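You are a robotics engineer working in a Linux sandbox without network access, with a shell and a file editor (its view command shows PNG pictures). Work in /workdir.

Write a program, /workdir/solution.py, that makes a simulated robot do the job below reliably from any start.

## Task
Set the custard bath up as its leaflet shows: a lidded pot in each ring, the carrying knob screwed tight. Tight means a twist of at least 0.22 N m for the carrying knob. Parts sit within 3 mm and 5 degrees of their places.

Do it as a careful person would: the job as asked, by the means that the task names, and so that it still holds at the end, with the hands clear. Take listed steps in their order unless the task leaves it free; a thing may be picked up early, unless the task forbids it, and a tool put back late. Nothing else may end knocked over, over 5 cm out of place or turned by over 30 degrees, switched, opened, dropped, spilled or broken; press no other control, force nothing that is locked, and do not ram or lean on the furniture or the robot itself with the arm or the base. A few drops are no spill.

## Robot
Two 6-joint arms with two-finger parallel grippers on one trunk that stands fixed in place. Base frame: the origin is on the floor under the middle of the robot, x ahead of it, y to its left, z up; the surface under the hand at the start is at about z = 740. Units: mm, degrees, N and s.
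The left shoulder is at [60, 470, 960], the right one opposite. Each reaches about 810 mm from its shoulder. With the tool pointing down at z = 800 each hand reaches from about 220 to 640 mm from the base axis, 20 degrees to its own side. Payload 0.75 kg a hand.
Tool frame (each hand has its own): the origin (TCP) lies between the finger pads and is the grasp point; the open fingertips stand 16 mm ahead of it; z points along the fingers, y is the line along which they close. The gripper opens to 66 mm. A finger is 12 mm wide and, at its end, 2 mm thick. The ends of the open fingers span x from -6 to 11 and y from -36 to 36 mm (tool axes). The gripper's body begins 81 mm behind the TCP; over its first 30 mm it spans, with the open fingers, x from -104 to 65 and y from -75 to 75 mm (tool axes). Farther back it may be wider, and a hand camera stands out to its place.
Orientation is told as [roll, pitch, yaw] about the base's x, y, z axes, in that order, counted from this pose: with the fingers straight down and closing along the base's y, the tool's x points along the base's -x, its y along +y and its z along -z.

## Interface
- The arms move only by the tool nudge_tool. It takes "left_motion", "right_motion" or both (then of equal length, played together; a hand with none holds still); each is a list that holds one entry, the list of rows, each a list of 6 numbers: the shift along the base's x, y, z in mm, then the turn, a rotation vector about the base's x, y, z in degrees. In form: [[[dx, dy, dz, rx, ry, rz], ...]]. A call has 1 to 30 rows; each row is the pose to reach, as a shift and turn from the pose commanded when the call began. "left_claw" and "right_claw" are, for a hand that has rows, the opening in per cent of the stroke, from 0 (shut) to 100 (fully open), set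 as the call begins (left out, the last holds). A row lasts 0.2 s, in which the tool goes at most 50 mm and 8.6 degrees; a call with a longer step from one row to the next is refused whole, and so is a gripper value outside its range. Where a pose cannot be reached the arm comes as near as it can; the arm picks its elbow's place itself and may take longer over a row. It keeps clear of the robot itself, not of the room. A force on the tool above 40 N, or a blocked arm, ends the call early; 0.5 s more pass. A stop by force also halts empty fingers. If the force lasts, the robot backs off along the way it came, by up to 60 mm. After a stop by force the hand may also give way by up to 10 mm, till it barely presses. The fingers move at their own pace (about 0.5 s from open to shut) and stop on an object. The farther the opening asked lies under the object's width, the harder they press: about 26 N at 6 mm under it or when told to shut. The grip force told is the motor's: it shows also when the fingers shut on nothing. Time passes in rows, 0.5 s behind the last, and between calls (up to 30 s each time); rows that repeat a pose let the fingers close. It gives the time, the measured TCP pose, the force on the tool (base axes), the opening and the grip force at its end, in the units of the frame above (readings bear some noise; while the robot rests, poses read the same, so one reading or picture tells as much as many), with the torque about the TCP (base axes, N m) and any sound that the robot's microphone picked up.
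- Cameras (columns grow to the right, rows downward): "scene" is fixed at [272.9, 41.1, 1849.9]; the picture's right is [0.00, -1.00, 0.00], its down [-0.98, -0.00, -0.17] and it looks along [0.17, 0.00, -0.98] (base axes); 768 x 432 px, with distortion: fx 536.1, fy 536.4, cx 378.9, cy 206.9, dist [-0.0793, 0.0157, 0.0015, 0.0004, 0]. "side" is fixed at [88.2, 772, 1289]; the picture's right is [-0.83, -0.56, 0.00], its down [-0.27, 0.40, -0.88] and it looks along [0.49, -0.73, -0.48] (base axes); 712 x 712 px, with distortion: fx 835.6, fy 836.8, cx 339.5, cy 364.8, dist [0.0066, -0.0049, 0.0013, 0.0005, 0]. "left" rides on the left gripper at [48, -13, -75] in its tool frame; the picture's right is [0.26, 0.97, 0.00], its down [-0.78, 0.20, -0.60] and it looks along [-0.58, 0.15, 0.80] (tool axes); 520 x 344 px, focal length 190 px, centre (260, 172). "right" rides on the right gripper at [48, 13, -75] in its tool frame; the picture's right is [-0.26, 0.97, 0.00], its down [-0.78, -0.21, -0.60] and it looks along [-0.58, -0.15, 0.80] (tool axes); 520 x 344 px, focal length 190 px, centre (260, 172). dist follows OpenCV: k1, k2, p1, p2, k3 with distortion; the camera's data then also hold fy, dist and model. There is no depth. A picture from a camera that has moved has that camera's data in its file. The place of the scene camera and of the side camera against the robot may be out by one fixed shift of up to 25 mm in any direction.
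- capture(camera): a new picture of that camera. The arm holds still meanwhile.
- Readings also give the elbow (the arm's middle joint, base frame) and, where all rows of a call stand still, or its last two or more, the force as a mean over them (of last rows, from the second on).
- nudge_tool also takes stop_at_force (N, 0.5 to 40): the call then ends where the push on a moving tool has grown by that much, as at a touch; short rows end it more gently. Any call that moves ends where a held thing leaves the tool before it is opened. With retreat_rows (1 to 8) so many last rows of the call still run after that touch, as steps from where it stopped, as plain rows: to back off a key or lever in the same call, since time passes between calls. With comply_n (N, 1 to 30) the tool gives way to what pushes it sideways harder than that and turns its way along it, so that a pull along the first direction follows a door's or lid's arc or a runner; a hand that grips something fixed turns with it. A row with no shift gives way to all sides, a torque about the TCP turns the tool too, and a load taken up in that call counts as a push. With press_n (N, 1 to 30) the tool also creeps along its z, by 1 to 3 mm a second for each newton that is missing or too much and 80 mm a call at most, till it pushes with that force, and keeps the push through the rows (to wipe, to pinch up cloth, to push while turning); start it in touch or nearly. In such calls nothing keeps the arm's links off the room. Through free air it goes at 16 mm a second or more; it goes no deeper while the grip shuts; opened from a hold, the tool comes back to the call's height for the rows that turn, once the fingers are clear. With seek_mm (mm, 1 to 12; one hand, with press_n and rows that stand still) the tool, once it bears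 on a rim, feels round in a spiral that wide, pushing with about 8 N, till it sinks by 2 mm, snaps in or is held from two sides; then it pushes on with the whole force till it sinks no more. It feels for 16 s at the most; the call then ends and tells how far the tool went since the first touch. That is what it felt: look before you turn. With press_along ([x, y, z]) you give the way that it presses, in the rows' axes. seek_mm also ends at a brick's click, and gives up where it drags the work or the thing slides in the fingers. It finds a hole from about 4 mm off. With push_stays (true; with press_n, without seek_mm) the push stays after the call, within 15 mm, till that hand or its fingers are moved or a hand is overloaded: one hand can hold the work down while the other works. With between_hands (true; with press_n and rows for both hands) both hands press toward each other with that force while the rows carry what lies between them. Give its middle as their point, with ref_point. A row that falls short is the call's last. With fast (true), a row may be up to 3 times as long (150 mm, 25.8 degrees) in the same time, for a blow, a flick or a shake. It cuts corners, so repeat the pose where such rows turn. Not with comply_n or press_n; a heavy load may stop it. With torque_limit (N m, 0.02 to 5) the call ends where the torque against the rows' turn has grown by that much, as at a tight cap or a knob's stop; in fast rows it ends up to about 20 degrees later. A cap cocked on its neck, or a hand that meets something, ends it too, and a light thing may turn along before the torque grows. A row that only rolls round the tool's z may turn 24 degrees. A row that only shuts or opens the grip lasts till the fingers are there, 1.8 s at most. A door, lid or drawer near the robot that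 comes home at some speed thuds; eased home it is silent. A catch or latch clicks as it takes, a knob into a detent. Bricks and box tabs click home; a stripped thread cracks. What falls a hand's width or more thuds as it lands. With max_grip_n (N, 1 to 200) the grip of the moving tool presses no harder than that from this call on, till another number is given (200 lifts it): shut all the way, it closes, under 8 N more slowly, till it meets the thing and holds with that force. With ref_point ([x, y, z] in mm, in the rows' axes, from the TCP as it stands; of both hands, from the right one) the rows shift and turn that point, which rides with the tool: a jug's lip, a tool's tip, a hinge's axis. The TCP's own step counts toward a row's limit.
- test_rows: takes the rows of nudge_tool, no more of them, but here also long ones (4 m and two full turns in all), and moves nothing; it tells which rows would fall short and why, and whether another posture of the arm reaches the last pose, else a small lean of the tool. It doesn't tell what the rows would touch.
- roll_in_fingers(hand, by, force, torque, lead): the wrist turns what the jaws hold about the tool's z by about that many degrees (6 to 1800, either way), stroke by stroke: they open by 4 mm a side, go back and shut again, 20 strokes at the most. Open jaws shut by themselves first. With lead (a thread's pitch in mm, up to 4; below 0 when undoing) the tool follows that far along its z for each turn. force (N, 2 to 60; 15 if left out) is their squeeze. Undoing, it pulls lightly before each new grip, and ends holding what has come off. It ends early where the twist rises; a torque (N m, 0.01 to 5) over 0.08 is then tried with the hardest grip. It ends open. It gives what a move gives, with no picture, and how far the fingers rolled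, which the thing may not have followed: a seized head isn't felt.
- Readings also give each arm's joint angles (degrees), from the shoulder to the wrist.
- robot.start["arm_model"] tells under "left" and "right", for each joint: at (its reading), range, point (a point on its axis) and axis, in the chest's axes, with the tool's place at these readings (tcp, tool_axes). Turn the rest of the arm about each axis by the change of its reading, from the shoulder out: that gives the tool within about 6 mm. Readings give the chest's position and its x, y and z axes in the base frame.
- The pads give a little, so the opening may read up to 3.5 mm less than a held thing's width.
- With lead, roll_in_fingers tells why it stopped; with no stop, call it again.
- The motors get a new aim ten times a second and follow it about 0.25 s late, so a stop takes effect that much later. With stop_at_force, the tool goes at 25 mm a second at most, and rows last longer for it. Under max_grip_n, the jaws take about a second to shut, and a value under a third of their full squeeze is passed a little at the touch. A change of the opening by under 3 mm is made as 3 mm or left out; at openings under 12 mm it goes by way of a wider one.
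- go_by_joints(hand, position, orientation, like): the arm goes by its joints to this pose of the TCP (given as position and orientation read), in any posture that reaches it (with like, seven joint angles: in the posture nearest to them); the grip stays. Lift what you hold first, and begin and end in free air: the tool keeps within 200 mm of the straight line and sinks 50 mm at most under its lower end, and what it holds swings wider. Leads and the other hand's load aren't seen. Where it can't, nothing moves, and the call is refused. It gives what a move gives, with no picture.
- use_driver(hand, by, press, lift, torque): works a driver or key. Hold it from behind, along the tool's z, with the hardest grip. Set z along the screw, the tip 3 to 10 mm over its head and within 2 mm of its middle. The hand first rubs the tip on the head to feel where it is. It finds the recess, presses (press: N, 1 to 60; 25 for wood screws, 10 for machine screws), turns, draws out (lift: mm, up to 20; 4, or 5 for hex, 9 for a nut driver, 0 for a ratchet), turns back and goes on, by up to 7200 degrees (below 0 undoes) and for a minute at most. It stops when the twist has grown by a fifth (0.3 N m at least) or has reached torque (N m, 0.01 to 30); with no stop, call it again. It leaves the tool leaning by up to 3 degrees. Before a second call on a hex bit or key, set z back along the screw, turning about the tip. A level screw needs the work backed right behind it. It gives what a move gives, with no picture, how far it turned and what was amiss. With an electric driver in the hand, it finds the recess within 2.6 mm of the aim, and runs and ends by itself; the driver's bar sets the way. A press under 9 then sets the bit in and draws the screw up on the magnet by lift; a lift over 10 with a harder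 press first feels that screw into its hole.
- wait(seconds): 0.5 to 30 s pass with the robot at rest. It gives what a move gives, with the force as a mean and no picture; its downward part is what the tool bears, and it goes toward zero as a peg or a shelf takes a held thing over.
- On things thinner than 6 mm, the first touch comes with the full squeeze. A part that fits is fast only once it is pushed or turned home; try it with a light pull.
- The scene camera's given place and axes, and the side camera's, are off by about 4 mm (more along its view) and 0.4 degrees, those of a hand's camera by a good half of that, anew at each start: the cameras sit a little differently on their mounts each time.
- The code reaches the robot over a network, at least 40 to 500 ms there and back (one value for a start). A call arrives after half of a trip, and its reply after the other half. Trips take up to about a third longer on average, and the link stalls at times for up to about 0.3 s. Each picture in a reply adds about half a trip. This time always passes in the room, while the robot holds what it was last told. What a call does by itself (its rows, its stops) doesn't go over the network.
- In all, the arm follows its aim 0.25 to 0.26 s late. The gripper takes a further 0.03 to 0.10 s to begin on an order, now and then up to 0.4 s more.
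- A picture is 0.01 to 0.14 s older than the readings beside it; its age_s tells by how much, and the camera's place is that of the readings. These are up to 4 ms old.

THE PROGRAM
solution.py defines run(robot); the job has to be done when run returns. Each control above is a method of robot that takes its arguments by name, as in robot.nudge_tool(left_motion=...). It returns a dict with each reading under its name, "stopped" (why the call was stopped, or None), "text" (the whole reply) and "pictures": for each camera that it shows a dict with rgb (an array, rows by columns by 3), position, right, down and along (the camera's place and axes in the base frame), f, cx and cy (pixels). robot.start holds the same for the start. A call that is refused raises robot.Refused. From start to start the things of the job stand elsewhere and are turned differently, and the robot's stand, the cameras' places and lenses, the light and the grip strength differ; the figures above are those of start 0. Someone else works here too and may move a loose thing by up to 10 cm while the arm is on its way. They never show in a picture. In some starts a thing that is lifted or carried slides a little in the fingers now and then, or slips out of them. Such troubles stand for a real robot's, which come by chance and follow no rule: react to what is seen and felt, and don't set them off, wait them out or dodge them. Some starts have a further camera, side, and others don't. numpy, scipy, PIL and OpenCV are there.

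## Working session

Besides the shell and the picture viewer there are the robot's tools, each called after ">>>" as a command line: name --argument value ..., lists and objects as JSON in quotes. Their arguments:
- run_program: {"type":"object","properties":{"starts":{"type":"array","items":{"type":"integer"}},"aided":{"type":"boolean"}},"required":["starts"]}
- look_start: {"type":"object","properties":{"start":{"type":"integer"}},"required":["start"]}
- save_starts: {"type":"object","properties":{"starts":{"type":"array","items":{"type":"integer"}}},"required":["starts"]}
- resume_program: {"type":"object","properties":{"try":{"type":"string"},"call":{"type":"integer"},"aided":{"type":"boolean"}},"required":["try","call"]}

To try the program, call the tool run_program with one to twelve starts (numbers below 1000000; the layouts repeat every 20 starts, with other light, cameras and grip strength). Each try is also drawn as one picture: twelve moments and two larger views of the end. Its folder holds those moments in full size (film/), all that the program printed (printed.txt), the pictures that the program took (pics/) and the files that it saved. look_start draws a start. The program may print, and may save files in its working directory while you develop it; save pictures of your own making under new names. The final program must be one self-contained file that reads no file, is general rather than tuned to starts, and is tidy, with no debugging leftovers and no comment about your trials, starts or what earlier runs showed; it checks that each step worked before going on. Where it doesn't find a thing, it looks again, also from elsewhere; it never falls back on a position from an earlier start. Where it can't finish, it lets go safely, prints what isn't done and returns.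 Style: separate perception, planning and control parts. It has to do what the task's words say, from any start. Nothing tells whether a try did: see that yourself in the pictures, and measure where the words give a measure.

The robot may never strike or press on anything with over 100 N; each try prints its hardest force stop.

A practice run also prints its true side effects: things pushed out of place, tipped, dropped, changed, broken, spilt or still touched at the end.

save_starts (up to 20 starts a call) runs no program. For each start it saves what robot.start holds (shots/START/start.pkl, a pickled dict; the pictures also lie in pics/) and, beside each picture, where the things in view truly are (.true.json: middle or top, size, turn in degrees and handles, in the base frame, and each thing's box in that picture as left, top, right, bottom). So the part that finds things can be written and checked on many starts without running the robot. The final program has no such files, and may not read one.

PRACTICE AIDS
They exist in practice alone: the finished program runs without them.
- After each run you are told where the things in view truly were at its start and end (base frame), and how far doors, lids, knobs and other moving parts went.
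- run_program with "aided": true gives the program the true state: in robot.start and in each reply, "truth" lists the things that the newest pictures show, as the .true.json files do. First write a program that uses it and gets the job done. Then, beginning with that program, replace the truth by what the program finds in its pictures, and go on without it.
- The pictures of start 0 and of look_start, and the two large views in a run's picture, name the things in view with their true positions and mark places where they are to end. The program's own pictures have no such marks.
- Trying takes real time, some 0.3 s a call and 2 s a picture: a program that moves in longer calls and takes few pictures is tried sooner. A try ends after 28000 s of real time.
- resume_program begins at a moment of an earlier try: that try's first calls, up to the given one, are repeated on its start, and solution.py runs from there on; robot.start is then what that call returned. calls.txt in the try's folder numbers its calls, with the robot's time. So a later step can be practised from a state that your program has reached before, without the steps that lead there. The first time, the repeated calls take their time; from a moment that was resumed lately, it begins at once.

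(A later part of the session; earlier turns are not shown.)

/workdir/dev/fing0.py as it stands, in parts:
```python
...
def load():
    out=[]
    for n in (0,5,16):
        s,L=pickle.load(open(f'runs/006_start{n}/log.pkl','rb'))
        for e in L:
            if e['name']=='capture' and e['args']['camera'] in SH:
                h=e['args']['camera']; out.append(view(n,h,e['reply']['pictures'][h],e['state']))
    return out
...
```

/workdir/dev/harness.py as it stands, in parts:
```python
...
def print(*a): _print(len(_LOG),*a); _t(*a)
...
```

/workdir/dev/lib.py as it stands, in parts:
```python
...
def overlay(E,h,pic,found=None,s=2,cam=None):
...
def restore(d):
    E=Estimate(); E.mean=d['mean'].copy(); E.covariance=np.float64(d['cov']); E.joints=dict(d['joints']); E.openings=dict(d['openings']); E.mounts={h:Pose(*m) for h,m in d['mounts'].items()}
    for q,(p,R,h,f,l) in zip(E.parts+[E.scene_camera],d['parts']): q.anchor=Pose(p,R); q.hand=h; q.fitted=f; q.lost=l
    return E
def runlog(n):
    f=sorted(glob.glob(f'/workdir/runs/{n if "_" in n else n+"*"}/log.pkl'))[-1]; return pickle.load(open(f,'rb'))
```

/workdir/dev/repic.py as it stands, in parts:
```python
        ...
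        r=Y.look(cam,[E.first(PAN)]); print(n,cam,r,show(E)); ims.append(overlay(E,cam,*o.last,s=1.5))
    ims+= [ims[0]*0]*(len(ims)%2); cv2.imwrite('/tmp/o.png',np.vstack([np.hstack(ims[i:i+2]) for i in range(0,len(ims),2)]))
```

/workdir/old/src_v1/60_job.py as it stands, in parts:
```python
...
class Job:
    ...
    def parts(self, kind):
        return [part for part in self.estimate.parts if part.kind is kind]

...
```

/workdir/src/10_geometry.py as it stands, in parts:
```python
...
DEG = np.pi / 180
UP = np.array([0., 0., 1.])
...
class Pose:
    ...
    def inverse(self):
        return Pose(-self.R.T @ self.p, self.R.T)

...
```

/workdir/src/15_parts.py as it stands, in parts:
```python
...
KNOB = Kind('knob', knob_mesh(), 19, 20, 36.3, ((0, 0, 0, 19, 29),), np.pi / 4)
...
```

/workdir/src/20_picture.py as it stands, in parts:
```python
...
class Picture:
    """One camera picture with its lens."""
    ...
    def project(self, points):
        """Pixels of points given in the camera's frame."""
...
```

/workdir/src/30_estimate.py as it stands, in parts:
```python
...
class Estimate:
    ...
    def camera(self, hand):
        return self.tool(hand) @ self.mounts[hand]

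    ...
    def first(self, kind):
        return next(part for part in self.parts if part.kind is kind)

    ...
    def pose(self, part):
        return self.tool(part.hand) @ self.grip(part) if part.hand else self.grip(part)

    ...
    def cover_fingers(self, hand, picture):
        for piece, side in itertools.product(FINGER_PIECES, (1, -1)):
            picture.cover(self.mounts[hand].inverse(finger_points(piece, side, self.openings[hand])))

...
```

```bash
cd /workdir && sed -n '/STEP 6/,$p' runs/029_start14/trace.txt | cut -c1-200; echo; for s in 55 59 3 14 28 46; do grep -h "at pan" runs/029_start$s/trace.txt | cut -c1-200; echo; done; grep -h "at pan" runs/02[67]_start*/trace.txt | cut -c1-160
```

```text
174 STEP 6 start the knob on its thread t 369
187   at knob right lean 20 az 20 q [22.1 55.4 56.9 -2.7 49.6  3.6] [ 640.9 -238.4  750. ]
188   pinch knob 36.8
196   seek pan False
196   aside knob [ 562.3 -410.   750.3] 1 
203   seek knob False
203 the knob is not where it should be; trying again
203 STEP 6 start the knob on its thread t 423
206   placed knob 11 [ 639.6 -342.8  750. ] 32
214   at knob right lean 20 az 10 q [12.  50.1 70.  -2.8 41.8  3.8] [ 643.1 -349.9  739.5]
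215   pinch knob 36.4
217   seek knob True
224   seek pan False
224   aside knob [ 560.3 -410.8  738.9] 1 
235   at knob right lean 0 az 10 q [ 7.  44.8 78.6 -1.9 58.5 -2. ] [ 559.9 -410.7  739.5]
236   pinch knob 36.0
238   seek knob True
244   lined knob off [ 0.2 -1.5  8.9] tilt 1.1
245   sunk True knob off [ 0.4 -0.7 -2.7] tilt 0.1
250   lined knob off [ 0.2 -1.3  7.5] tilt 0.7
251   sunk True knob off [-0.9 -0.3 -3.3] tilt 0.3
256   lined knob off [-0.  -0.6  7.4] tilt 0.6
257   sunk True knob off [ 0.3 -0.2 -2.9] tilt 0.1
262   lined knob off [0.2 0.1 8.3] tilt 0.1
263   sunk True knob off [-0.2 -0.1 -2.8] tilt 0.1
268   lined knob off [-0.4 -0.5  8.8] tilt 0.9
269   sunk True knob off [ 0.5 -0.2 -1. ] tilt 0.1
274 the thread did not take the knob; trying again
282   seek pan True
282   aside knob [ 358.3 -270.7  732. ] 1 
282 STEP 6 start the knob on its thread t 553
293   at knob right lean 0 az 30 q [ 33.9  26.5 118.8  -2.   36.6   5.1] [ 356.9 -270.9  730.2]
294   pinch knob 36.4
302   lined knob off [-0.1 -1.4  7.8] tilt 0.3
303   sunk True knob off [ 0.2 -0.3 -1.4] tilt 0.1
308 the thread did not take the knob; trying again
316   seek knob True
316   seek pan False
316   aside knob [ 327.  -346.9  732.4] 0 
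316 STEP 6 start the knob on its thread t 617
327   at knob right lean 0 az 20 q [ 24.7  19.7 133.   -1.4  28.9   5.6] [ 326.7 -347.7  730.6]
328   pinch knob 36.4
336   lined knob off [-0.   1.1  8.6] tilt 0.1
337   sunk True knob off [-1. -0. -2.] tilt 0.1
342   lined knob off [0.9 1.  8.3] tilt 0.3
343   sunk True knob off [-0.6 -0.9 -1.6] tilt 0.1
348 the thread did not take the knob; trying again
356   seek knob True
356   seek pan False
356   aside knob [ 353.3 -288.4  731.7] 0 
356 STEP 6 start the knob on its thread t 687
368   at knob right lean 0 az 30 q [ 31.9  25.  121.7  -2.   35.    3.1] [ 352.8 -288.8  730.2]
369   pinch knob 36.8
377   lined knob off [0.7 0.8 9.4] tilt 0.3
378   sunk True knob off [ 0.3 -0.5 -2. ] tilt 0.1
383 the thread did not take the knob; trying again
391   seek pan False
391   aside knob [ 540.2 -430.5  738.8] 0 
391 STEP 6 start the knob on its thread t 754
402   at knob right lean 0 az 0 q [ 4.7 41.4 85.4 -1.6 55.1  6.1] [ 540.2 -430.8  738.8]
403   pinch knob 36.4
411   lined knob off [-0.  -0.8  8.4] tilt 0.2
412   sunk True knob off [-0.1 -0.2 -1.7] tilt 0.0
417 Giving up: the thread did not take the knob. Not done: start the knob on its thread; screw the knob tight; set pot 1 in its ring; set pot 2 in its ring; set pot 3 in its ring; set pot 4 in its rin
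425   seek pan False
425   aside knob [ 358.8 -327.6  732.2] 1 
427 pics 127 clock 827 real s 961 cpu 47

57   at pan right lean 5 az -167 q [ 49.8  49.1  66.7   6.5  60.3 -52.4] [495.9 -20.8 740. ]
632   at pan right lean 0 az 13 q [  65.7   30.2  103.7    1.4   45.1 -124.7] [340.9 -59.  740. ]

53   at pan right lean 10 az -169 q [ 46.4  50.8  63.4  10.6  60.5 -57.6] [524.6 -19.7 740. ]
643   at pan right lean 0 az 12 q [  65.7   30.1  103.4    1.    46.7 -124.3] [343.4 -58.5 740. ]

58   at pan right lean 10 az -169 q [ 48.1  51.4  63.7   5.2  56.8 -58.5] [526.5 -18.8 740. ]
665   at pan right lean 0 az 14 q [  66.9   29.4  106.2   -3.9   42.2 -129.1] [343.5 -69.3 740. ]

57   at pan right lean 20 az -169 q [ 42.   54.5  58.3  17.7  60.5 -66.9] [558.5 -12.9 740. ]

53   at pan right lean 5 az -162 q [ 50.1  47.   70.1   9.6  60.7 -58.7] [480.1 -10.9 740. ]
104   at pan right lean 0 az -65 q [51.9 40.4 83.2  4.4 55.6 28.4] [310.4  17.5 740. ]
711   at pan right lean 5 az 20 q [  62.8   28.5  106.7    8.8   48.1 -139.6] [332.5 -68.3 740. ]

57   at pan right lean 15 az -171 q [ 45.1  51.3  62.9  13.8  55.7 -60.4] [540.6 -22.7 740. ]
638   at pan right lean 0 az 10 q [  68.1   31.1  101.4   -1.2   45.1 -119.5] [339.  -56.5 740. ]

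35   at pan right lean 20 az -174 q [ 40.9  53.7  59.8  20.2  57.2 -62.9] [567.4 -29.2 740. ]
63   at pan right lean 0 az 150 q [60.6 44.1 76.   0.6 60.6  2.4] [393.5 -79.5 740. ]
85   at pan right lean 10 az 6 q [  71.3   31.2  101.9  -12.8   44.2 -103.3] [346.4 -53.3 740. ]
112   at pan right lean 20 az -173 q [ 40.7  54.1  58.7  20.2  57.9 -63.6] [569.5 -27.7 740. ]
140   at pan right lean 5 az 1 q [  69.8   32.9   97.8   -5.6   48.4 -105.6] [344.2 -54.7 740. ]
166   at pan right lean 35 az 1 q [ 58.   45.2  83.2 -46.3  41.7 -87.4] [553.1 -50.9 740. ]
187   at pan right lean 27 az -176 q [ 37.6  56.6  55.5  21.5  48.  -67.9] [631.1 -33.7 740. ]
215   at pan right lean 0 az -175 q [ 57.3  41.7  81.1   0.6  57.8 -35.5] [426.6 -47.4 740. ]
237   at pan right lean 10 az 42 q [  59.9   22.5  119.    -5.7   29.7 -154.4] [350.9 -59.7 740. ]
258   at pan right lean 15 az 131 q [35.6 54.5 57.  16.8 71.3 81.1] [397.3 -14.8 740. ]
279   at pan right lean 0 az -145 q [ 61.2  39.8  84.4   0.6  56.5 -62.1] [375.1  11.8 740.1]
300   at pan right lean 0 az -56 q [46.9 43.2 78.   1.  59.4 15.2] [343.  -17.2 740.1]
34   at pan right lean 15 az -168 q [ 44.9  52.4  61.8  11.6  59.4 -63.2] [540.5 -13.4 740. ]
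62   at pan right lean 5 az 12 q [  68.7   30.4  104.4   -9.5   43.6 -117.7] [347.4 -55.5 740. ]
88   at pan right lean 10 az -169 q [ 47.4  51.5  63.2   6.   60.5 -56.7] [526.8 -19.1 740. ]
115   at pan right lean 5 az 1 q [  69.9   33.2   98.8   -9.5   47.5 -106.2] [349.6 -56.2 740. ]
141   at pan right lean 30 az 3 q [ 55.9  44.4  83.3 -41.   40.6 -99.4] [559.3 -53.5 740. ]
162   at pan right lean 27 az -176 q [ 37.9  57.3  54.9  17.5  48.3 -67.8] [638.5 -35.2 740. ]
189   at pan right lean 0 az -175 q [ 58.2  41.8  81.9  -3.5  57.2 -35.8] [428.6 -45.7 740. ]
211   at pan right lean 10 az 40 q [  61.9   22.6  119.7  -10.8   30.2 -150.8] [347.8 -60.4 740. ]
233   at pan right lean 15 az 129 q [36.6 53.  60.9 12.6 68.9 82.3] [395.8 -14.2 740.1]
254   at pan right lean 0 az -145 q [ 62.3  40.3  85.1  -3.5  55.8 -61.5] [376.1  13.  740.1]
274   at pan right lean 0 az -57 q [47.9 42.8 79.5 -3.8 58.4 16.1] [343.3 -17.8 740. ]
34   at pan right lean 0 az -166 q [ 53.7  46.9  70.2   0.1  61.  -48.8] [473.3 -22.5 740. ]
58   at pan right lean 5 az 17 q [  66.6   28.1  107.    -5.7   39.7 -124.1] [352.8 -58.1 740. ]
81   at pan right lean 0 az -167 q [ 53.5  47.1  69.8  -0.   61.2 -48.1] [475.6 -23.8 740. ]
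109   at pan right lean 5 az 1 q [  70.6   32.    99.2   -6.    45.  -105.1] [341.6 -54.6 740. ]
136   at pan right lean 35 az 2 q [ 58.2  44.1  85.  -48.3  38.  -86.2] [554.7 -50.8 740. ]
157   at pan right lean 27 az -176 q [ 37.5  55.3  57.9  21.5  44.7 -68.8] [631.8 -37.3 740. ]
184   at pan right lean 0 az -175 q [ 57.6  41.   81.6   0.1  55.5 -35.4] [427.9 -47.3 740. ]
206   at pan right lean 10 az 39 q [  62.    21.8  119.8   -7.2   27.1 -149.7] [346. -59. 740.]
226   at pan right lean 20 az 71 q [ 48.8  26.8 113.5  15.5  18.9 154.1] [395.9 -15.1 740. ]
34   at pan right lean 20 az -170 q [ 40.   54.8  57.7  22.   59.9 111.6] [572.4 -14.7 740. ]
62   at pan right lean 10 az 10 q [  69.8   28.8  106.4  -11.6   41.5 -109.6] [351.3 -54.9 740. ]
89   at pan right lean 20 az -170 q [ 40.   54.3  58.3  21.8  59.3 111.9] [571.9 -15.7 740. ]
118   at pan right lean 10 az 1 q [ 71.3  32.1  99.9 -11.2  46.7 -99.5] [350.3 -54.1 740. ]
145   at pan right lean 35 az 0 q [ 58.   45.7  81.7 -44.6  43.6 -88. ] [558.1 -47.3 740. ]
166   at pan right lean 27 az -176 q [ 36.9  55.5  57.5  23.6  48.  -70.5] [631.5 -35.2 740. ]
193   at pan right lean 0 az -174 q [ 56.7  41.1  81.8   2.   58.3 -38. ] [430.2 -46.3 740. ]
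215   at pan right lean 5 az 41 q [  61.7   24.3  114.3   -1.7   38.1 -147.8] [350.2 -58.7 740. ]
236   at pan right lean 10 az 131 q [37.1 52.4 60.4 12.6 69.2 83.3] [396.5 -15.5 740.1]
257   at pan right lean 0 az -145 q [ 61.   39.5  85.1   2.1  56.3 -62.7] [377.2  12.5 740.1]
275   at pan right lean 5 az -66 q [46.2 43.9 76.9  4.2 65.  22.5] [349.5 -13.6 740.1]
```

View /workdir/runs/029_start14/film.png

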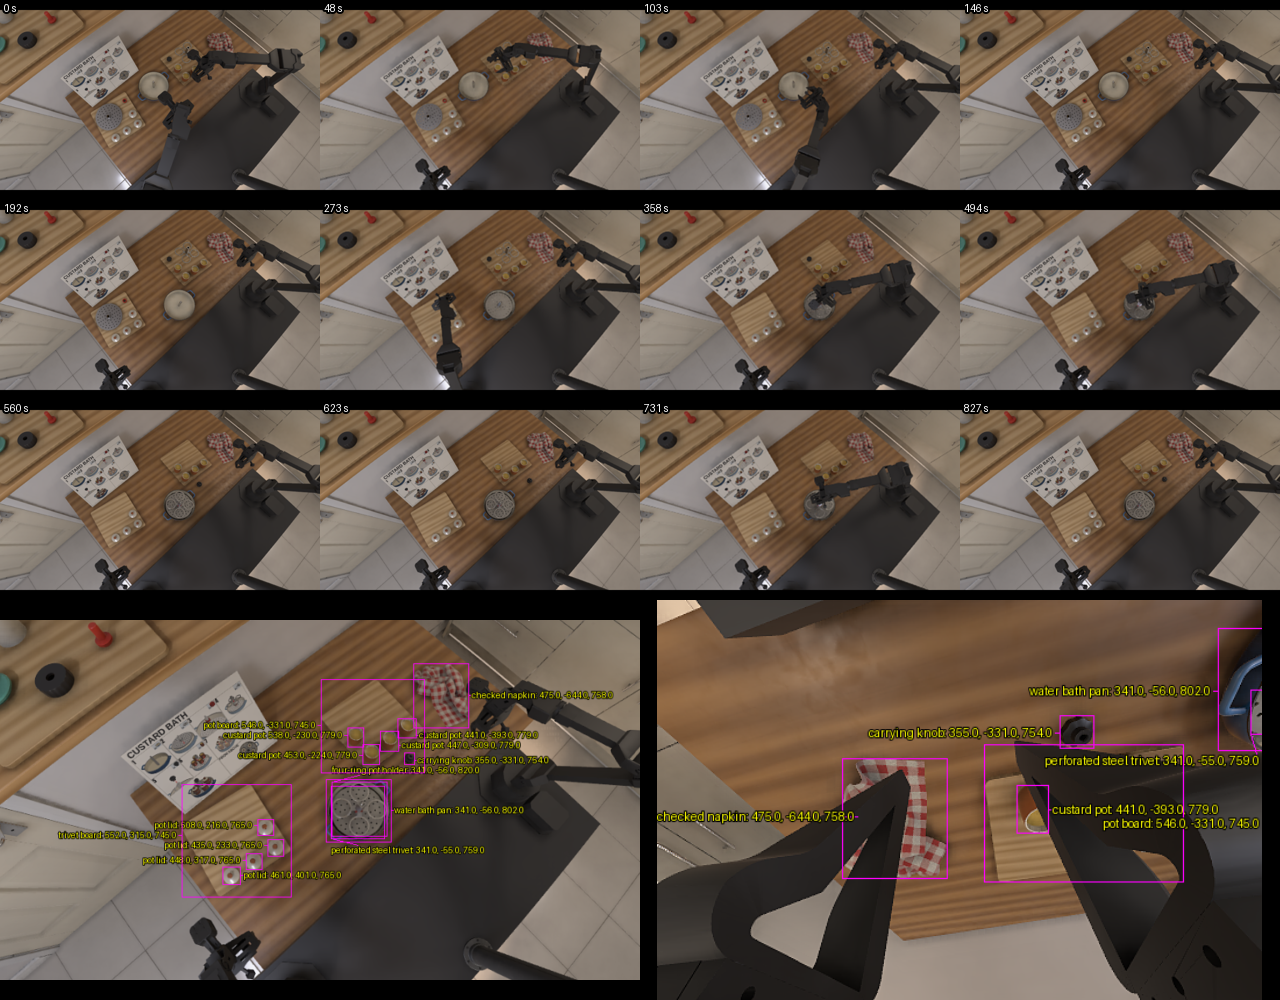

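```bash
cd /workdir && cat dev/calls.py dev/ov.py
```

```text
"""calls.py run a-b : list calls"""
from lib import *
s,L=runlog(sys.argv[1]); a=[int(x) for x in sys.argv[2].split('-')]
np.set_printoptions(precision=1)
for i in range(a[0],min(a[-1],len(L))+1):
    e=L[i-1]; r=e['reply']
    if e['name']=='capture': print(i,'capture',e['args']['camera'],[o['found'] for o in e.get('obs',[])]); continue
    h='left' if 'left_motion' in e['args'] or e['args'].get('hand')=='left' else 'right'
    m=e.get('move'); q=joints_for(h,read_pose(h,r))
    print(i,e['name'][:5],h[0],len(e['args'].get(h+'_motion',[[]])[0]),'t',round(r['clock'],1),np.array(r[h+'_position']),'q',q/DEG,'err',((m['end']-m['path'][-1])/DEG).round(2).tolist() if m else '','F',np.array(r[h+'_wrist_force']),'w',r[h+'_gripper_width'],r['stopped'] or '')
"""ov.py run cols scale calls... (a-b ranges): overlays -> dev/a.png"""
from lib import *
s,L=runlog(sys.argv[1]); cols=int(sys.argv[2]); sc=float(sys.argv[3]); ims=[]
for a in sys.argv[4:]:
    a=[int(x) for x in a.split('-')]
    for i in range(a[0],min(a[-1],len(L))+1):
        e=L[i-1]
        if 'obs' not in e: continue
        o=e['obs'][-1]; E=restore(o['before']); E.mean=o['after']; h=e['args']['camera']; pic=Picture(e['reply']['pictures'][h]); E.cover_fingers(h,pic)
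        S=max(2,int(sc)); im=overlay(E,h,pic,{E.parts[k]:v for x in e['obs'] for k,v in x['found'].items()},S); im=cv2.resize(im,None,fx=sc/S,fy=sc/S,interpolation=cv2.INTER_AREA)
        cv2.putText(im,str(i),(4,16),0,.55,(0,255,255),2); ims.append(im)
ims+=[0*ims[0]]*(-len(ims)%cols); cv2.imwrite('/workdir/dev/a.png',np.vstack([np.hstack(ims[i:i+cols]) for i in range(0,len(ims),cols)]))
```

```bash
cd /workdir/dev && python calls.py 029_start14 189-217 | cut -c1-230; cat > /tmp/t.py <<'EOF'
from lib import *
s,L=runlog('029_start14'); ims=[]
for i in range(180,247):
    e=L[i-1]
    if 'obs' not in e: continue
    o=e['obs'][-1]; E=restore(o['before']); E.mean=o['after']; h=e['args']['camera']; pic=Picture(e['reply']['pictures'][h]); E.cover_fingers(h,pic)
    k=E.first(KNOB); c=pic.project(E.camera(h).inverse(E.pose(k)(UP*15)))
    a=overlay(E,h,pic,{E.parts[k]:v for x in e['obs'] for k,v in x['found'].items()},2); b=cv2.resize(pic.rgb.astype(np.uint8),None,fx=2,fy=2,interpolation=cv2.INTER_CUBIC)[...,::-1].copy()
    b=np.uint8(255*(b/255)**.55)
    im=np.vstack([cv2.getRectSubPix(x,(260,260),tuple(map(float,c*2))) for x in (b,a)]); cv2.putText(im,str(i),(4,16),0,.55,(0,255,255),2); ims.append(im)
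ims=ims[:14]; ims+=[0*ims[0]]*(-len(ims)%7); cv2.imwrite('/tmp/o.png',np.vstack([np.hstack(ims[i:i+7]) for i in range(0,len(ims),7)]))
EOF
python -c "exec(open('/tmp/t.py').read())"
```

```text
189 nudge r 5 t 395.9 [ 637.5 -242.8  793.1] q [22.1 53.8 57.  -2.4 50.9  3.6] err [-0.01, -0.04, 0.28, 0.12, -0.43, -0.02] F [15.3  6.  -1.8] w 36.8 
190 capture right [{11: True}]
191 nudge r 19 t 401.1 [ 553.8 -411.9  790.4] q [  2.   34.6  95.5  19.4  37.8 -52.4] err [-0.14, 0.24, -0.13, -0.2, 0.13, 0.23] F [ 2.6 -0.5 -1.6] w 36.8 
192 nudge r 6 t 403.0 [ 556.3 -409.8  778.4] q [  2.1  36.1  95.6  21.1  35.4 -54.6] err [-0.04, -0.43, -0.06, 0.28, -0.08, -0.37] F [-5.1  0.6  0.5] w 36.8 
193 nudge r 2 t 404.1 [ 556.  -409.8  778.4] q [  2.1  36.1  95.6  21.1  35.6 -54.6] err  F [-3.2 -0.6 -2.5] w 36.8 
194 nudge r 4 t 406.2 [ 556.1 -409.4  778.5] q [  2.1  36.1  95.6  21.5  35.6 -55.2] err  F [-2.5 -0.1 -1.5] w 50.8 
195 nudge r 6 t 408.2 [ 556.8 -409.4  808.7] q [  2.   32.6  95.1  19.8  39.4 -52.8] err [-0.03, 0.04, -0.1, 0.35, 0.02, -0.27] F [ 6.1  0.2 -1.5] w 50.8 
196 capture right [{11: True}, {}]
197 nudge r 8 t 410.8 [ 556.9 -410.7  903. ] q [  2.1  23.4  90.2  15.   52.6 -46.3] err [0.02, -0.08, 0.15, 0.05, -0.14, -0.15] F [-4.8 -0.5 -3.2] w 50.8 
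198 nudge r 17 t 415.0 [ 259.9 -469.8  951.1] q [  0.1 -26.8 137.1   0.   69.6  -0.1] err [0.06, -0.26, -0.04, 0.0, 0.1, -0.14] F [ 0.8 -0.3  0.5] w 50.8 
199 capture scene []
200 nudge r 20 t 420.6 [ 558.9 -415.2  862.4] q [ 7.  36.1 74.5 -1.9 70.6 -1.9] err [-0.03, -0.23, 0.03, -0.08, 0.18, 0.01] F [-6.5 -1.3 -0.7] w 50.8 
201 capture right [{11: True}]
202 nudge r 5 t 422.7 [ 557.6 -413.9  828.8] q [ 7.1 39.1 75.9 -1.7 66.9 -1.9] err [0.08, 0.03, 0.03, 0.05, -0.02, 0.08] F [-7.5 -1.5 -2.4] w 58.4 
203 capture right [{11: False}, {11: False}]
204 nudge r 7 t 425.3 [ 558.7 -414.2  905.7] q [ 7.1 33.9 69.6 -1.7 78.4 -1.9] err [-0.04, 0.21, -0.38, 0.02, 0.17, -0.1] F [9.7 0.4 0.1] w 58.4 
205 nudge r 19 t 429.8 [ 260.4 -469.8  950.7] q [ -0.1 -26.5 136.9   0.2  69.6  -0.3] err [-0.14, 0.03, -0.16, 0.21, 0.13, -0.32] F [0.4 0.5 0.1] w 58.4 
206 capture scene []
207 nudge r 20 t 436.2 [ 637.  -347.1  860.6] q [12.8 41.  68.  -2.9 52.2  4.3] err  F [-15.8  -3.8   1.3] w 58.4 
208 nudge r 1 t 437.1 [ 637.1 -346.9  860.6] q [12.8 41.1 67.9 -2.9 52.2  4.3] err [-0.05, 0.04, -0.13, 0.04, -0.11, -0.08] F [ 7.1  1.3 -0.3] w 58.4 
209 capture right [{11: True}]
210 nudge r 6 t 439.4 [ 638.  -353.6  820.5] q [12.1 44.7 69.1 -2.8 48.2  3.7] err [0.03, 0.1, 0.03, -0.21, -0.07, 0.23] F [ 7.4  1.9 -1.3] w 58.4 
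211 capture right [{11: True}]
212 nudge r 5 t 441.5 [ 637.9 -352.8  790.4] q [12.1 47.7 69.7 -2.5 44.9  3.1] err [0.04, 0.08, -0.22, 0.16, 0.37, -0.3] F [-11.   -2.3  -1.3] w 58.4 
213 capture right [{11: True}]
214 nudge r 6 t 443.8 [ 638.6 -353.9  766.8] q [12.  50.1 70.  -2.8 41.8  3.8] err [-0.0, -0.08, 0.13, -0.13, -0.11, 0.32] F [ 2.8  1.  -0.9] w 58.4 
215 nudge r 4 t 445.6 [ 638.9 -353.7  767. ] q [12.  50.1 69.9 -2.8 41.9  3.8] err  F [-4.9 -0.8 -0.1] w 36.4 
216 nudge r 5 t 447.4 [ 640.7 -353.8  783.2] q [12.  48.5 69.7 -2.8 43.3  3.8] err [-0.04, 0.1, -0.15, -0.0, -0.35, 0.03] F [ 6.4  1.5 -2.2] w 36.4 
217 capture right [{11: False}, {11: True}]
```

View /tmp/o.png

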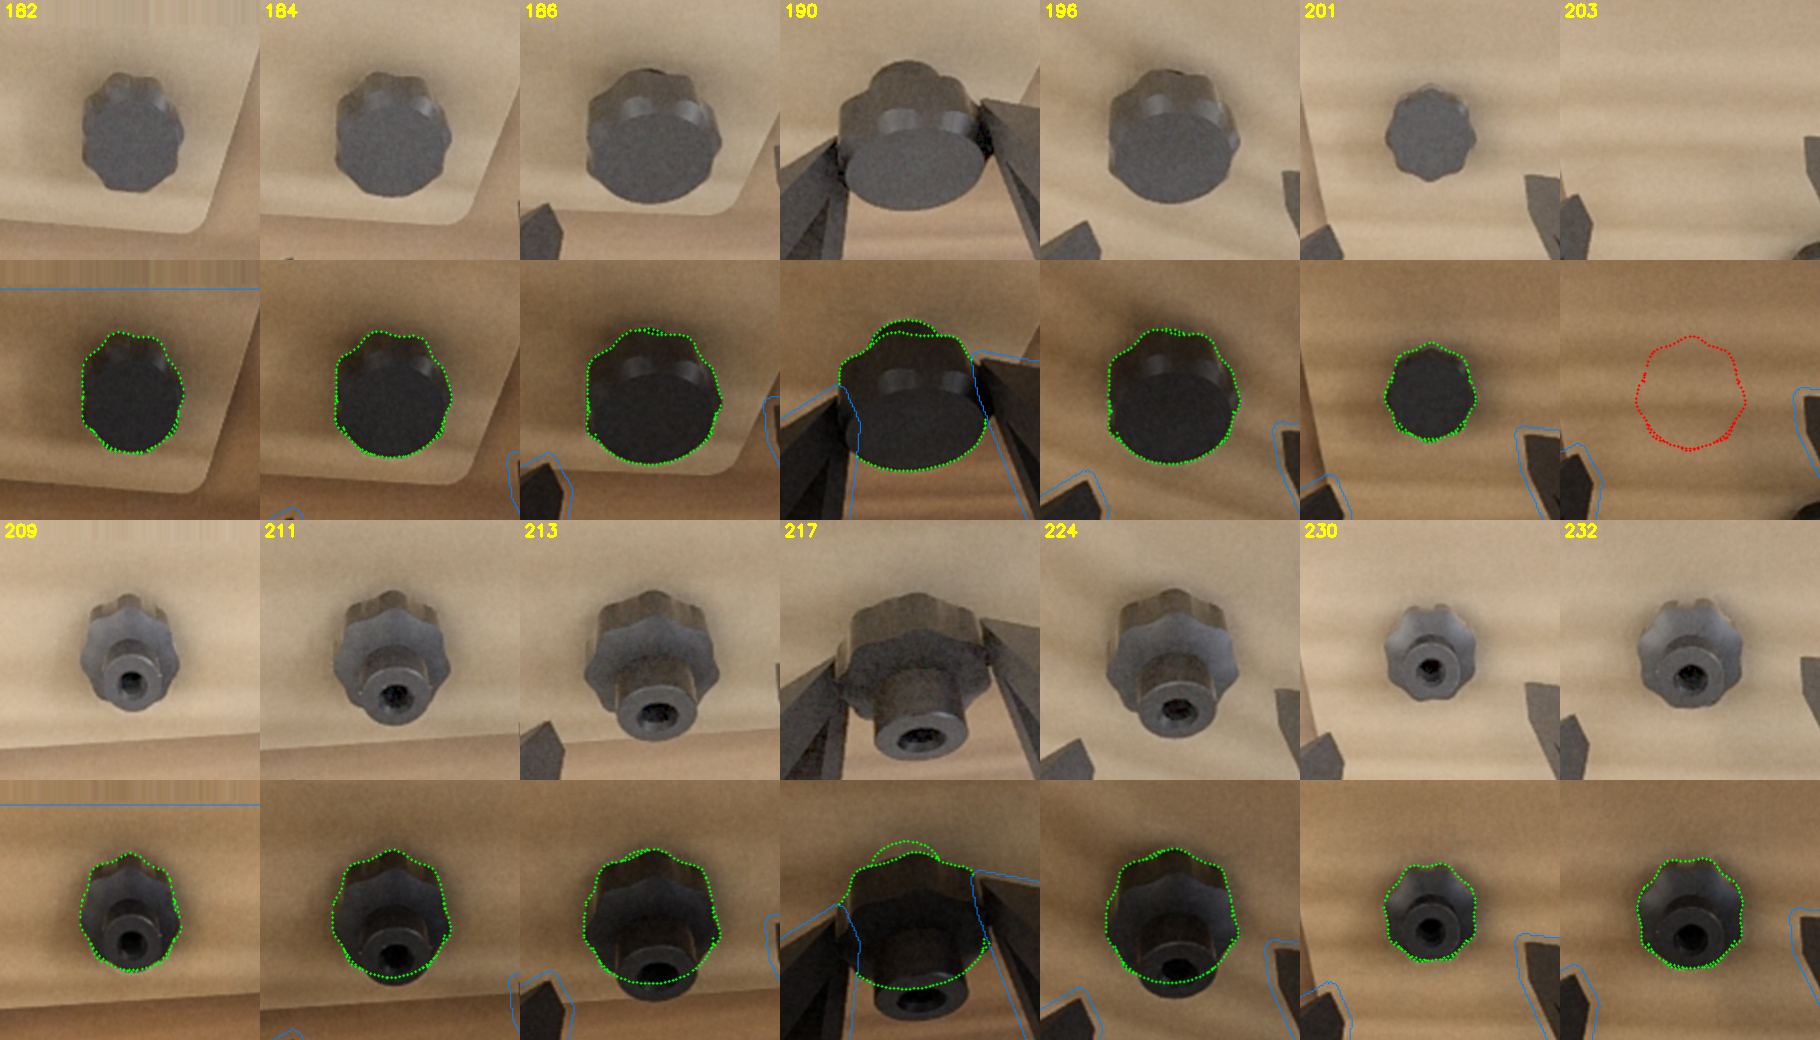

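```bash
cd /workdir/dev && python calls.py 029_start28 53-112 | grep -v capture | cut -c1-230; python calls.py 029_start3 58-76 | grep -v capture | cut -c1-230;  python calls.py 029_start55 57-72 | grep -v capture | cut -c1-230; ls ../runs/*/log.pkl | wc -l
```

```text
53 nudge r 6 t 126.5 [381.6 -40.8 786.9] q [ 50.1  47.   70.1   9.6  60.7 -58.7] err [0.04, -0.05, 0.15, -0.13, -0.23, 0.33] F [ 7.9  9.9 -1.7] w 26.0 
54 nudge r 4 t 128.1 [381.1 -40.8 786.8] q [ 50.1  47.   70.1   9.7  60.9 -60.5] err  F [-4.4 -4.6  0.6] w 5.1 
55 nudge r 11 t 130.8 [344.7 -60.4 787.1] q [ 52.1  39.7  84.4   9.7  52.8 -59.8] err [-1.13, -0.04, -0.1, -0.33, -0.72, -1.59] F [ 3.8  0.6 -0.2] w 4.4 
57 nudge r 11 t 133.9 [303.5 -73.1 788.2] q [ 55.3  34.3  94.6  10.1  47.7 -55.1] err [-1.98, -0.42, -0.3, -0.52, -0.66, -0.78] F [8.8 4.7 0. ] w 4.4 
59 nudge r 11 t 136.9 [260.3 -79.1 787.1] q [ 59.7  30.5 102.2  10.1  43.6 -50.6] err [-2.8, -0.76, -0.5, -0.62, -0.42, 0.43] F [ 6.2 -3.1  4.6] w 4.4 
61 nudge r 5 t 138.9 [252.6 -76.6 786.8] q [ 60.9  30.1 103.    9.7  42.6 -49.5] err [-3.75, -1.11, -0.86, -0.99, -0.35, 1.4] F [10.2 -1.6 11.5] w 4.4 
63 nudge r 4 t 140.5 [252.5 -76.5 786.5] q [ 60.9  30.1 103.1   9.8  42.4 -49.7] err [-4.79, -1.54, -1.33, -1.27, 0.16, 2.14] F [13.   0.1 17.9] w 4.4 
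65 nudge r 4 t 141.4 [252.2 -76.4 786.4] q [ 61.   30.  103.4   9.8  41.9 -49.7] err  F [15.5  0.6 25.8] w 4.4 
66 go_by r 0 t 142.3 [252.4 -76.6 786.5] q [ 61.   29.9 103.5   9.7  41.8 -49.1] err [-5.92, -2.21, -1.69, -1.32, 0.7, 3.14] F [-3.2 -5.6 -0.5] w 4.4 
68 nudge r 6 t 143.5 [252.3 -76.6 785.7] q [ 61.1  29.7 104.2   9.7  40.5 -49.6] err  F [14.3  0.7 27.4] w 4.4 
69 go_by r 0 t 144.3 [252.5 -76.7 785.8] q [ 61.1  29.6 104.3   9.7  40.4 -49. ] err [-7.13, -3.12, -1.83, -1.13, 0.91, 3.92] F [-2.4 -2.   0.6] w 4.2 
71 nudge r 6 t 145.5 [252.6 -76.5 784.6] q [ 61.1  29.6 104.7   9.6  39.5 -49.9] err  F [15.4 -0.1 29.2] w 4.4 
72 go_by r 0 t 146.4 [252.8 -76.6 784.7] q [ 61.2  29.6 104.8   9.5  39.4 -49.1] err [-8.3, -4.08, -1.68, -0.98, 0.44, 4.55] F [-1.8 -2.5  0.2] w 4.2 
74 nudge r 6 t 147.5 [252.5 -76.3 783.8] q [ 61.3  29.6 105.    9.4  38.8 -50.3] err  F [12.4 -1.6 30.4] w 4.4 
75 go_by r 0 t 148.4 [252.7 -76.4 783.9] q [ 61.3  29.5 105.    9.3  38.8 -49. ] err [-9.36, -5.07, -1.36, -1.06, -0.45, 5.28] F [-1.5 -0.5  0. ] w 4.0 
77 nudge r 6 t 149.5 [252.5 -76.3 783.7] q [ 61.3  29.5 105.1   9.2  38.6 -49.8] err  F [13.2 -1.7 29.4] w 4.2 
78 go_by r 0 t 150.4 [252.7 -76.4 783.9] q [ 61.3  29.5 105.    9.3  38.7 -48.9] err [-10.42, -6.07, -1.1, -1.16, -1.24, 6.11] F [-1.9 -4.6  1.1] w 4.0 
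80 nudge r 6 t 151.6 [252.4 -76.4 783.6] q [ 61.4  29.6 105.    8.9  38.8 -49.8] err  F [10.4 -4.9 26. ] w 4.2 
81 go_by r 0 t 152.4 [252.6 -76.4 783.8] q [ 61.4  29.5 105.    9.   38.7 -48.7] err [-11.44, -7.03, -0.99, -1.36, -1.82, 7.01] F [-1.9 -1.2  0.1] w 4.0 
83 nudge r 6 t 153.6 [252.3 -76.4 783.5] q [ 61.5  29.6 105.1   8.6  38.6 -49.6] err  F [13.7 -0.6 27.4] w 4.2 
84 go_by r 0 t 154.4 [252.5 -76.4 783.7] q [ 61.5  29.5 105.    8.6  38.7 -48.2] err [-12.34, -8.03, -0.84, -2.03, -2.44, 8.39] F [0.4 2.6 0.6] w 4.0 
86 nudge r 6 t 155.7 [252.3 -76.5 783.5] q [ 61.5  29.6 105.    8.7  38.7 -50.3] err  F [ 9.9 -4.6 25.8] w 4.4 
87 go_by r 0 t 156.6 [252.6 -76.5 783.7] q [ 61.4  29.5 105.1   8.7  38.6 -48.6] err [-12.96, -9.05, -0.62, -2.53, -3.14, 9.37] F [-1.  -1.4  0.5] w 4.2 
89 nudge r 6 t 157.8 [252.3 -76.5 783.4] q [ 61.5  29.6 105.1   8.7  38.7 -50.8] err  F [11.2 -1.  26.7] w 4.6 
90 go_by r 0 t 158.6 [252.6 -76.6 783.6] q [ 61.4  29.5 105.1   8.8  38.7 -49.1] err [-12.91, -10.0, -0.26, -3.05, -4.15, 9.99] F [-0.8 -2.2 -0.5] w 4.2 
92 nudge r 2 t 159.8 [252.6 -76.6 783.6] q [ 61.4  29.6 105.    8.9  38.8 -48.5] err  F [1.  2.8 0.8] w 4.0 
93 nudge r 4 t 161.1 [252.5 -76.2 783.7] q [ 61.4  29.5 105.1   9.1  38.6 -49.2] err  F [ 2.8  4.2 -1.2] w 18.0 
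94 nudge r 10 t 163.7 [249.4 -75.7 899.6] q [ 61.4  16.8  99.7   7.7  56.7 -47.2] err [0.02, -0.0, 0.17, 0.01, -0.26, -0.14] F [ 1.9  3.7 -0.4] w 18.0 
95 nudge r 20 t 168.2 [ 261.8 -467.8  951.2] q [  0.5 -26.4 136.8   0.1  69.5  -0.2] err  F [ 8.4  0.5 -0.5] w 18.0 
96 nudge r 3 t 169.4 [ 260.5 -469.5  950.7] q [  0.  -26.6 137.    0.1  69.5   0.1] err [0.04, -0.02, -0.13, 0.11, 0.05, 0.11] F [ 1.1  1.  -1.2] w 18.0 
98 nudge r 20 t 175.3 [353.  -74.  861.9] q [52.1 32.9 80.3  3.7 65.7 29.3] err [-0.05, -0.04, 0.03, -0.07, -0.07, 0.17] F [ 0.6  0.1 -0.7] w 18.0 
100 nudge r 5 t 177.2 [351.5 -73.9 836.7] q [52.1 35.  81.8  4.3 62.4 28.7] err [0.1, -0.02, 0.06, 0.11, 0.08, -0.06] F [-2.8 -4.1 -2. ] w 26.0 
102 nudge r 5 t 179.0 [352.4 -74.6 809.1] q [52.  37.7 82.8  4.2 58.8 28.6] err [0.08, -0.16, 0.02, -0.04, 0.29, -0.0] F [-2.  -2.  -0.3] w 26.0 
104 nudge r 6 t 181.0 [354.1 -74.4 784.5] q [51.9 40.4 83.2  4.4 55.6 28.4] err [-0.05, 0.13, -0.12, 0.15, 0.05, -0.15] F [ 3.5  5.4 -1.2] w 26.0 
105 nudge r 4 t 182.6 [354.4 -74.6 784.4] q [51.9 40.4 83.3  4.4 55.5 28. ] err  F [5.9 7.6 0.9] w 5.5 
106 nudge r 11 t 185.3 [ 361.7 -103.5  784.7] q [48.6 37.2 89.4  5.8 52.1 23. ] err [2.18, 0.13, -0.3, 1.27, -0.25, 0.54] F [ 1.7 10.   0.4] w 5.3 
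108 nudge r 11 t 188.4 [ 386.1 -143.5  785. ] q [43.6 35.3 93.   4.3 50.6 18.1] err [2.59, -0.07, -0.13, 1.2, -0.32, -0.59] F [-1.3  7.3 -0.6] w 5.5 
110 nudge r 2 t 189.7 [ 387.  -144.4  785.3] q [43.5 35.3 93.   4.2 50.7 18.1] err  F [1.8 0.9 0.4] w 5.5 
111 nudge r 4 t 191.3 [ 387.1 -144.4  785.3] q [43.5 35.3 93.   4.2 50.7 18.1] err  F [ 1.8  0.3 -0.6] w 18.5 
112 nudge r 8 t 193.6 [ 385.1 -144.3  863.9] q [43.5 27.  90.2  4.  61.8 18.5] err [0.03, -0.03, 0.32, -0.1, -0.31, 0.29] F [-0.5 -0.1 -3.1] w 18.5 
58 nudge r 3 t 156.7 [430.3 -34.1 776.4] q [ 48.1  51.4  63.7   5.2  56.8 -58.5] err [0.03, 0.47, -0.44, 0.13, 0.1, -0.09] F [ 5.6  5.6 -3.1] w 26.0 
59 nudge r 4 t 158.3 [430.7 -34.  776.6] q [ 48.2  51.3  63.8   4.8  56.6 -59.7] err  F [4.3 3.5 1.2] w 4.3 
60 nudge r 11 t 161.1 [394.8 -50.9 777.8] q [ 50.1  43.7  78.9   4.5  48.  -58.8] err [-1.44, -0.08, 0.09, -0.7, -0.83, -1.22] F [ 4.3 -0.1  0.4] w 4.1 
62 nudge r 11 t 164.1 [348.7 -59.  778.3] q [ 53.4  38.3  89.5   5.6  43.  -55.3] err [-1.87, -0.37, 0.14, -0.8, -0.84, -0.17] F [6.4 0.2 0.2] w 4.3 
64 nudge r 11 t 167.2 [304.5 -64.9 777.9] q [ 57.4  33.9  98.3   5.7  38.2 -52. ] err [-2.72, -0.45, -0.07, -0.71, -0.6, 0.29] F [10.6  4.   2.8] w 4.3 
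66 nudge r 11 t 170.3 [254.8 -64.5 776.6] q [ 63.1  30.6 105.3   5.2  33.5 -47. ] err [-2.84, -0.65, -0.14, -0.67, -0.52, 0.99] F [8.8 2.  3.1] w 4.3 
68 nudge r 4 t 171.6 [254.5 -64.3 776.6] q [ 63.2  30.5 105.6   5.1  33.  -46.7] err  F [10.5 -1.5  9.1] w 4.2 
69 go_by r 0 t 172.5 [254.6 -65.  776.9] q [ 63.1  30.3 105.8   5.3  32.9 -46.6] err [-4.04, -0.71, -0.71, -0.41, -0.3, 0.92] F [-0.2  0.5  0.8] w 4.2 
71 nudge r 4 t 173.6 [252.5 -64.1 776.6] q [ 63.4  30.4 105.6   4.9  33.2 -46.5] err  F [9.9 0.6 7.9] w 4.3 
72 go_by r 0 t 174.4 [249.4 -64.6 776.7] q [ 63.8  30.3 105.8   4.7  33.4 -45.8] err [-4.51, -0.82, -1.21, -0.65, 0.35, 1.65] F [0.5 1.8 1.2] w 4.3 
74 nudge r 2 t 175.7 [249.4 -64.4 776.7] q [ 63.9  30.3 105.8   4.5  33.3 -45.3] err  F [1.6 3.6 2.2] w 4.2 
75 nudge r 4 t 177.3 [248.6 -63.8 777. ] q [ 63.9  30.2 105.9   4.9  33.2 -45.7] err  F [ 0.2  1.5 -0.6] w 18.2 
76 nudge r 8 t 179.6 [250.8 -64.7 855.8] q [ 63.9  20.6 103.4   2.9  45.  -43.1] err [-0.04, -0.04, 0.3, -0.12, -0.43, 0.1] F [-1.3 -2.7 -3. ] w 18.2 
57 nudge r 6 t 170.9 [399.9 -37.3 782.5] q [ 49.8  49.1  66.7   6.5  60.3 -52.4] err [-0.01, 0.07, -0.16, -0.02, 0.14, 0.15] F [ 0.4 -0.9 -2.1] w 25.8 
58 nudge r 4 t 172.9 [399.9 -37.3 782.6] q [ 49.9  49.1  66.7   6.3  60.2 -53.6] err  F [2.4 1.2 0.6] w 4.8 
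59 nudge r 11 t 176.1 [365.2 -54.5 783.5] q [ 52.   42.   80.5   5.7  52.6 -52.1] err [-1.44, 0.05, -0.29, -0.7, -0.49, -1.5] F [ 7.4  5.7 -0.4] w 4.1 
61 nudge r 11 t 180.2 [321.1 -63.7 784. ] q [ 55.3  36.8  90.5   6.5  48.  -47.5] err [-2.11, -0.26, -0.19, -0.77, -0.61, -0.58] F [6.  0.6 0. ] w 4.4 
63 nudge r 11 t 184.2 [277.3 -67.4 783.1] q [ 59.8  33.1  98.    6.1  44.  -42.7] err [-2.86, -0.45, -0.38, -1.02, -0.48, 0.68] F [11.3  4.8  2.6] w 4.4 
65 nudge r 8 t 187.8 [247.4 -64.8 782.3] q [ 63.4  31.6 101.2   6.1  42.2 -39.9] err [-3.01, -0.76, -0.38, -0.94, -0.23, 1.55] F [ 6.7 -3.1  5.6] w 4.4 
67 nudge r 2 t 190.0 [247.5 -64.8 782.5] q [ 63.4  31.6 101.2   6.   42.2 -39.4] err  F [ 0.8  3.1 -0.2] w 4.4 
68 nudge r 4 t 191.7 [247.5 -64.8 782.5] q [ 63.3  31.5 101.2   6.2  42.1 -40.1] err  F [ 0.2  3.3 -1.4] w 18.4 
69 nudge r 8 t 194.3 [245.9 -63.8 862.4] q [ 63.4  22.6  98.2   5.5  54.1 -38.9] err [0.07, -0.0, 0.04, -0.01, -0.09, 0.09] F [ 2.8  6.2 -0.5] w 18.4 
71 nudge r 5 t 197.1 [245.1 -63.2 904.4] q [ 63.5  19.   94.9   5.3  60.9 -38.4] err [0.04, 0.01, -0.01, 0.01, -0.01, 0.04] F [ 0.8  2.  -0.6] w 18.4 
72 nudge r 20 t 202.1 [ 265.7 -464.4  951.5] q [  1.5 -25.7 136.2   0.1  69.2  -0.5] err  F [ 8.7  0.  -0.4] w 18.4 
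79
```

```bash
cd /workdir/dev && cat > knobset.py <<'EOF'
"""collects close pictures of the loose knob from all logs -> cache/knobs.pkl"""
from lib import *
out=[]
for f in sorted(glob.glob('/workdir/runs/0[12]*/log.pkl')):
    n=f.split('/')[-2]
    if n[:3]<'017': continue
    try: s,L=pickle.load(open(f,'rb'))
    except Exception as x: print(n,x); continue
    for i,e in enumerate(L):
        if 'obs' not in e: continue
        o=e['obs'][-1]
        if not any(x['found'].get(11) for x in e['obs']): continue
        try: E=restore(o['before'])
        except Exception as x: print(n,x); break
        E.mean=o['after']; k=E.parts[11]; h=e['args']['camera']
        if k.fitted or k.kind is not KNOB: continue
        rel=E.camera(h).inverse@E.pose(k)
        out.append(dict(run=n,call=i+1,shot=e['reply']['pictures'][h],rel=(rel.p,rel.R),tilt=E.pose(k).tilt/DEG,held=k.hand,z=E.pose(k).p[2],mount=(E.mounts[h].p,E.mounts[h].R),opening=E.openings[h]))
    del s,L
pickle.dump(out,open('cache/knobs.pkl','wb')); print(len(out))
EOF
time python knobset.py
```

```text
933
real	0m21.923s
user	0m5.579s
sys	0m3.180s
```

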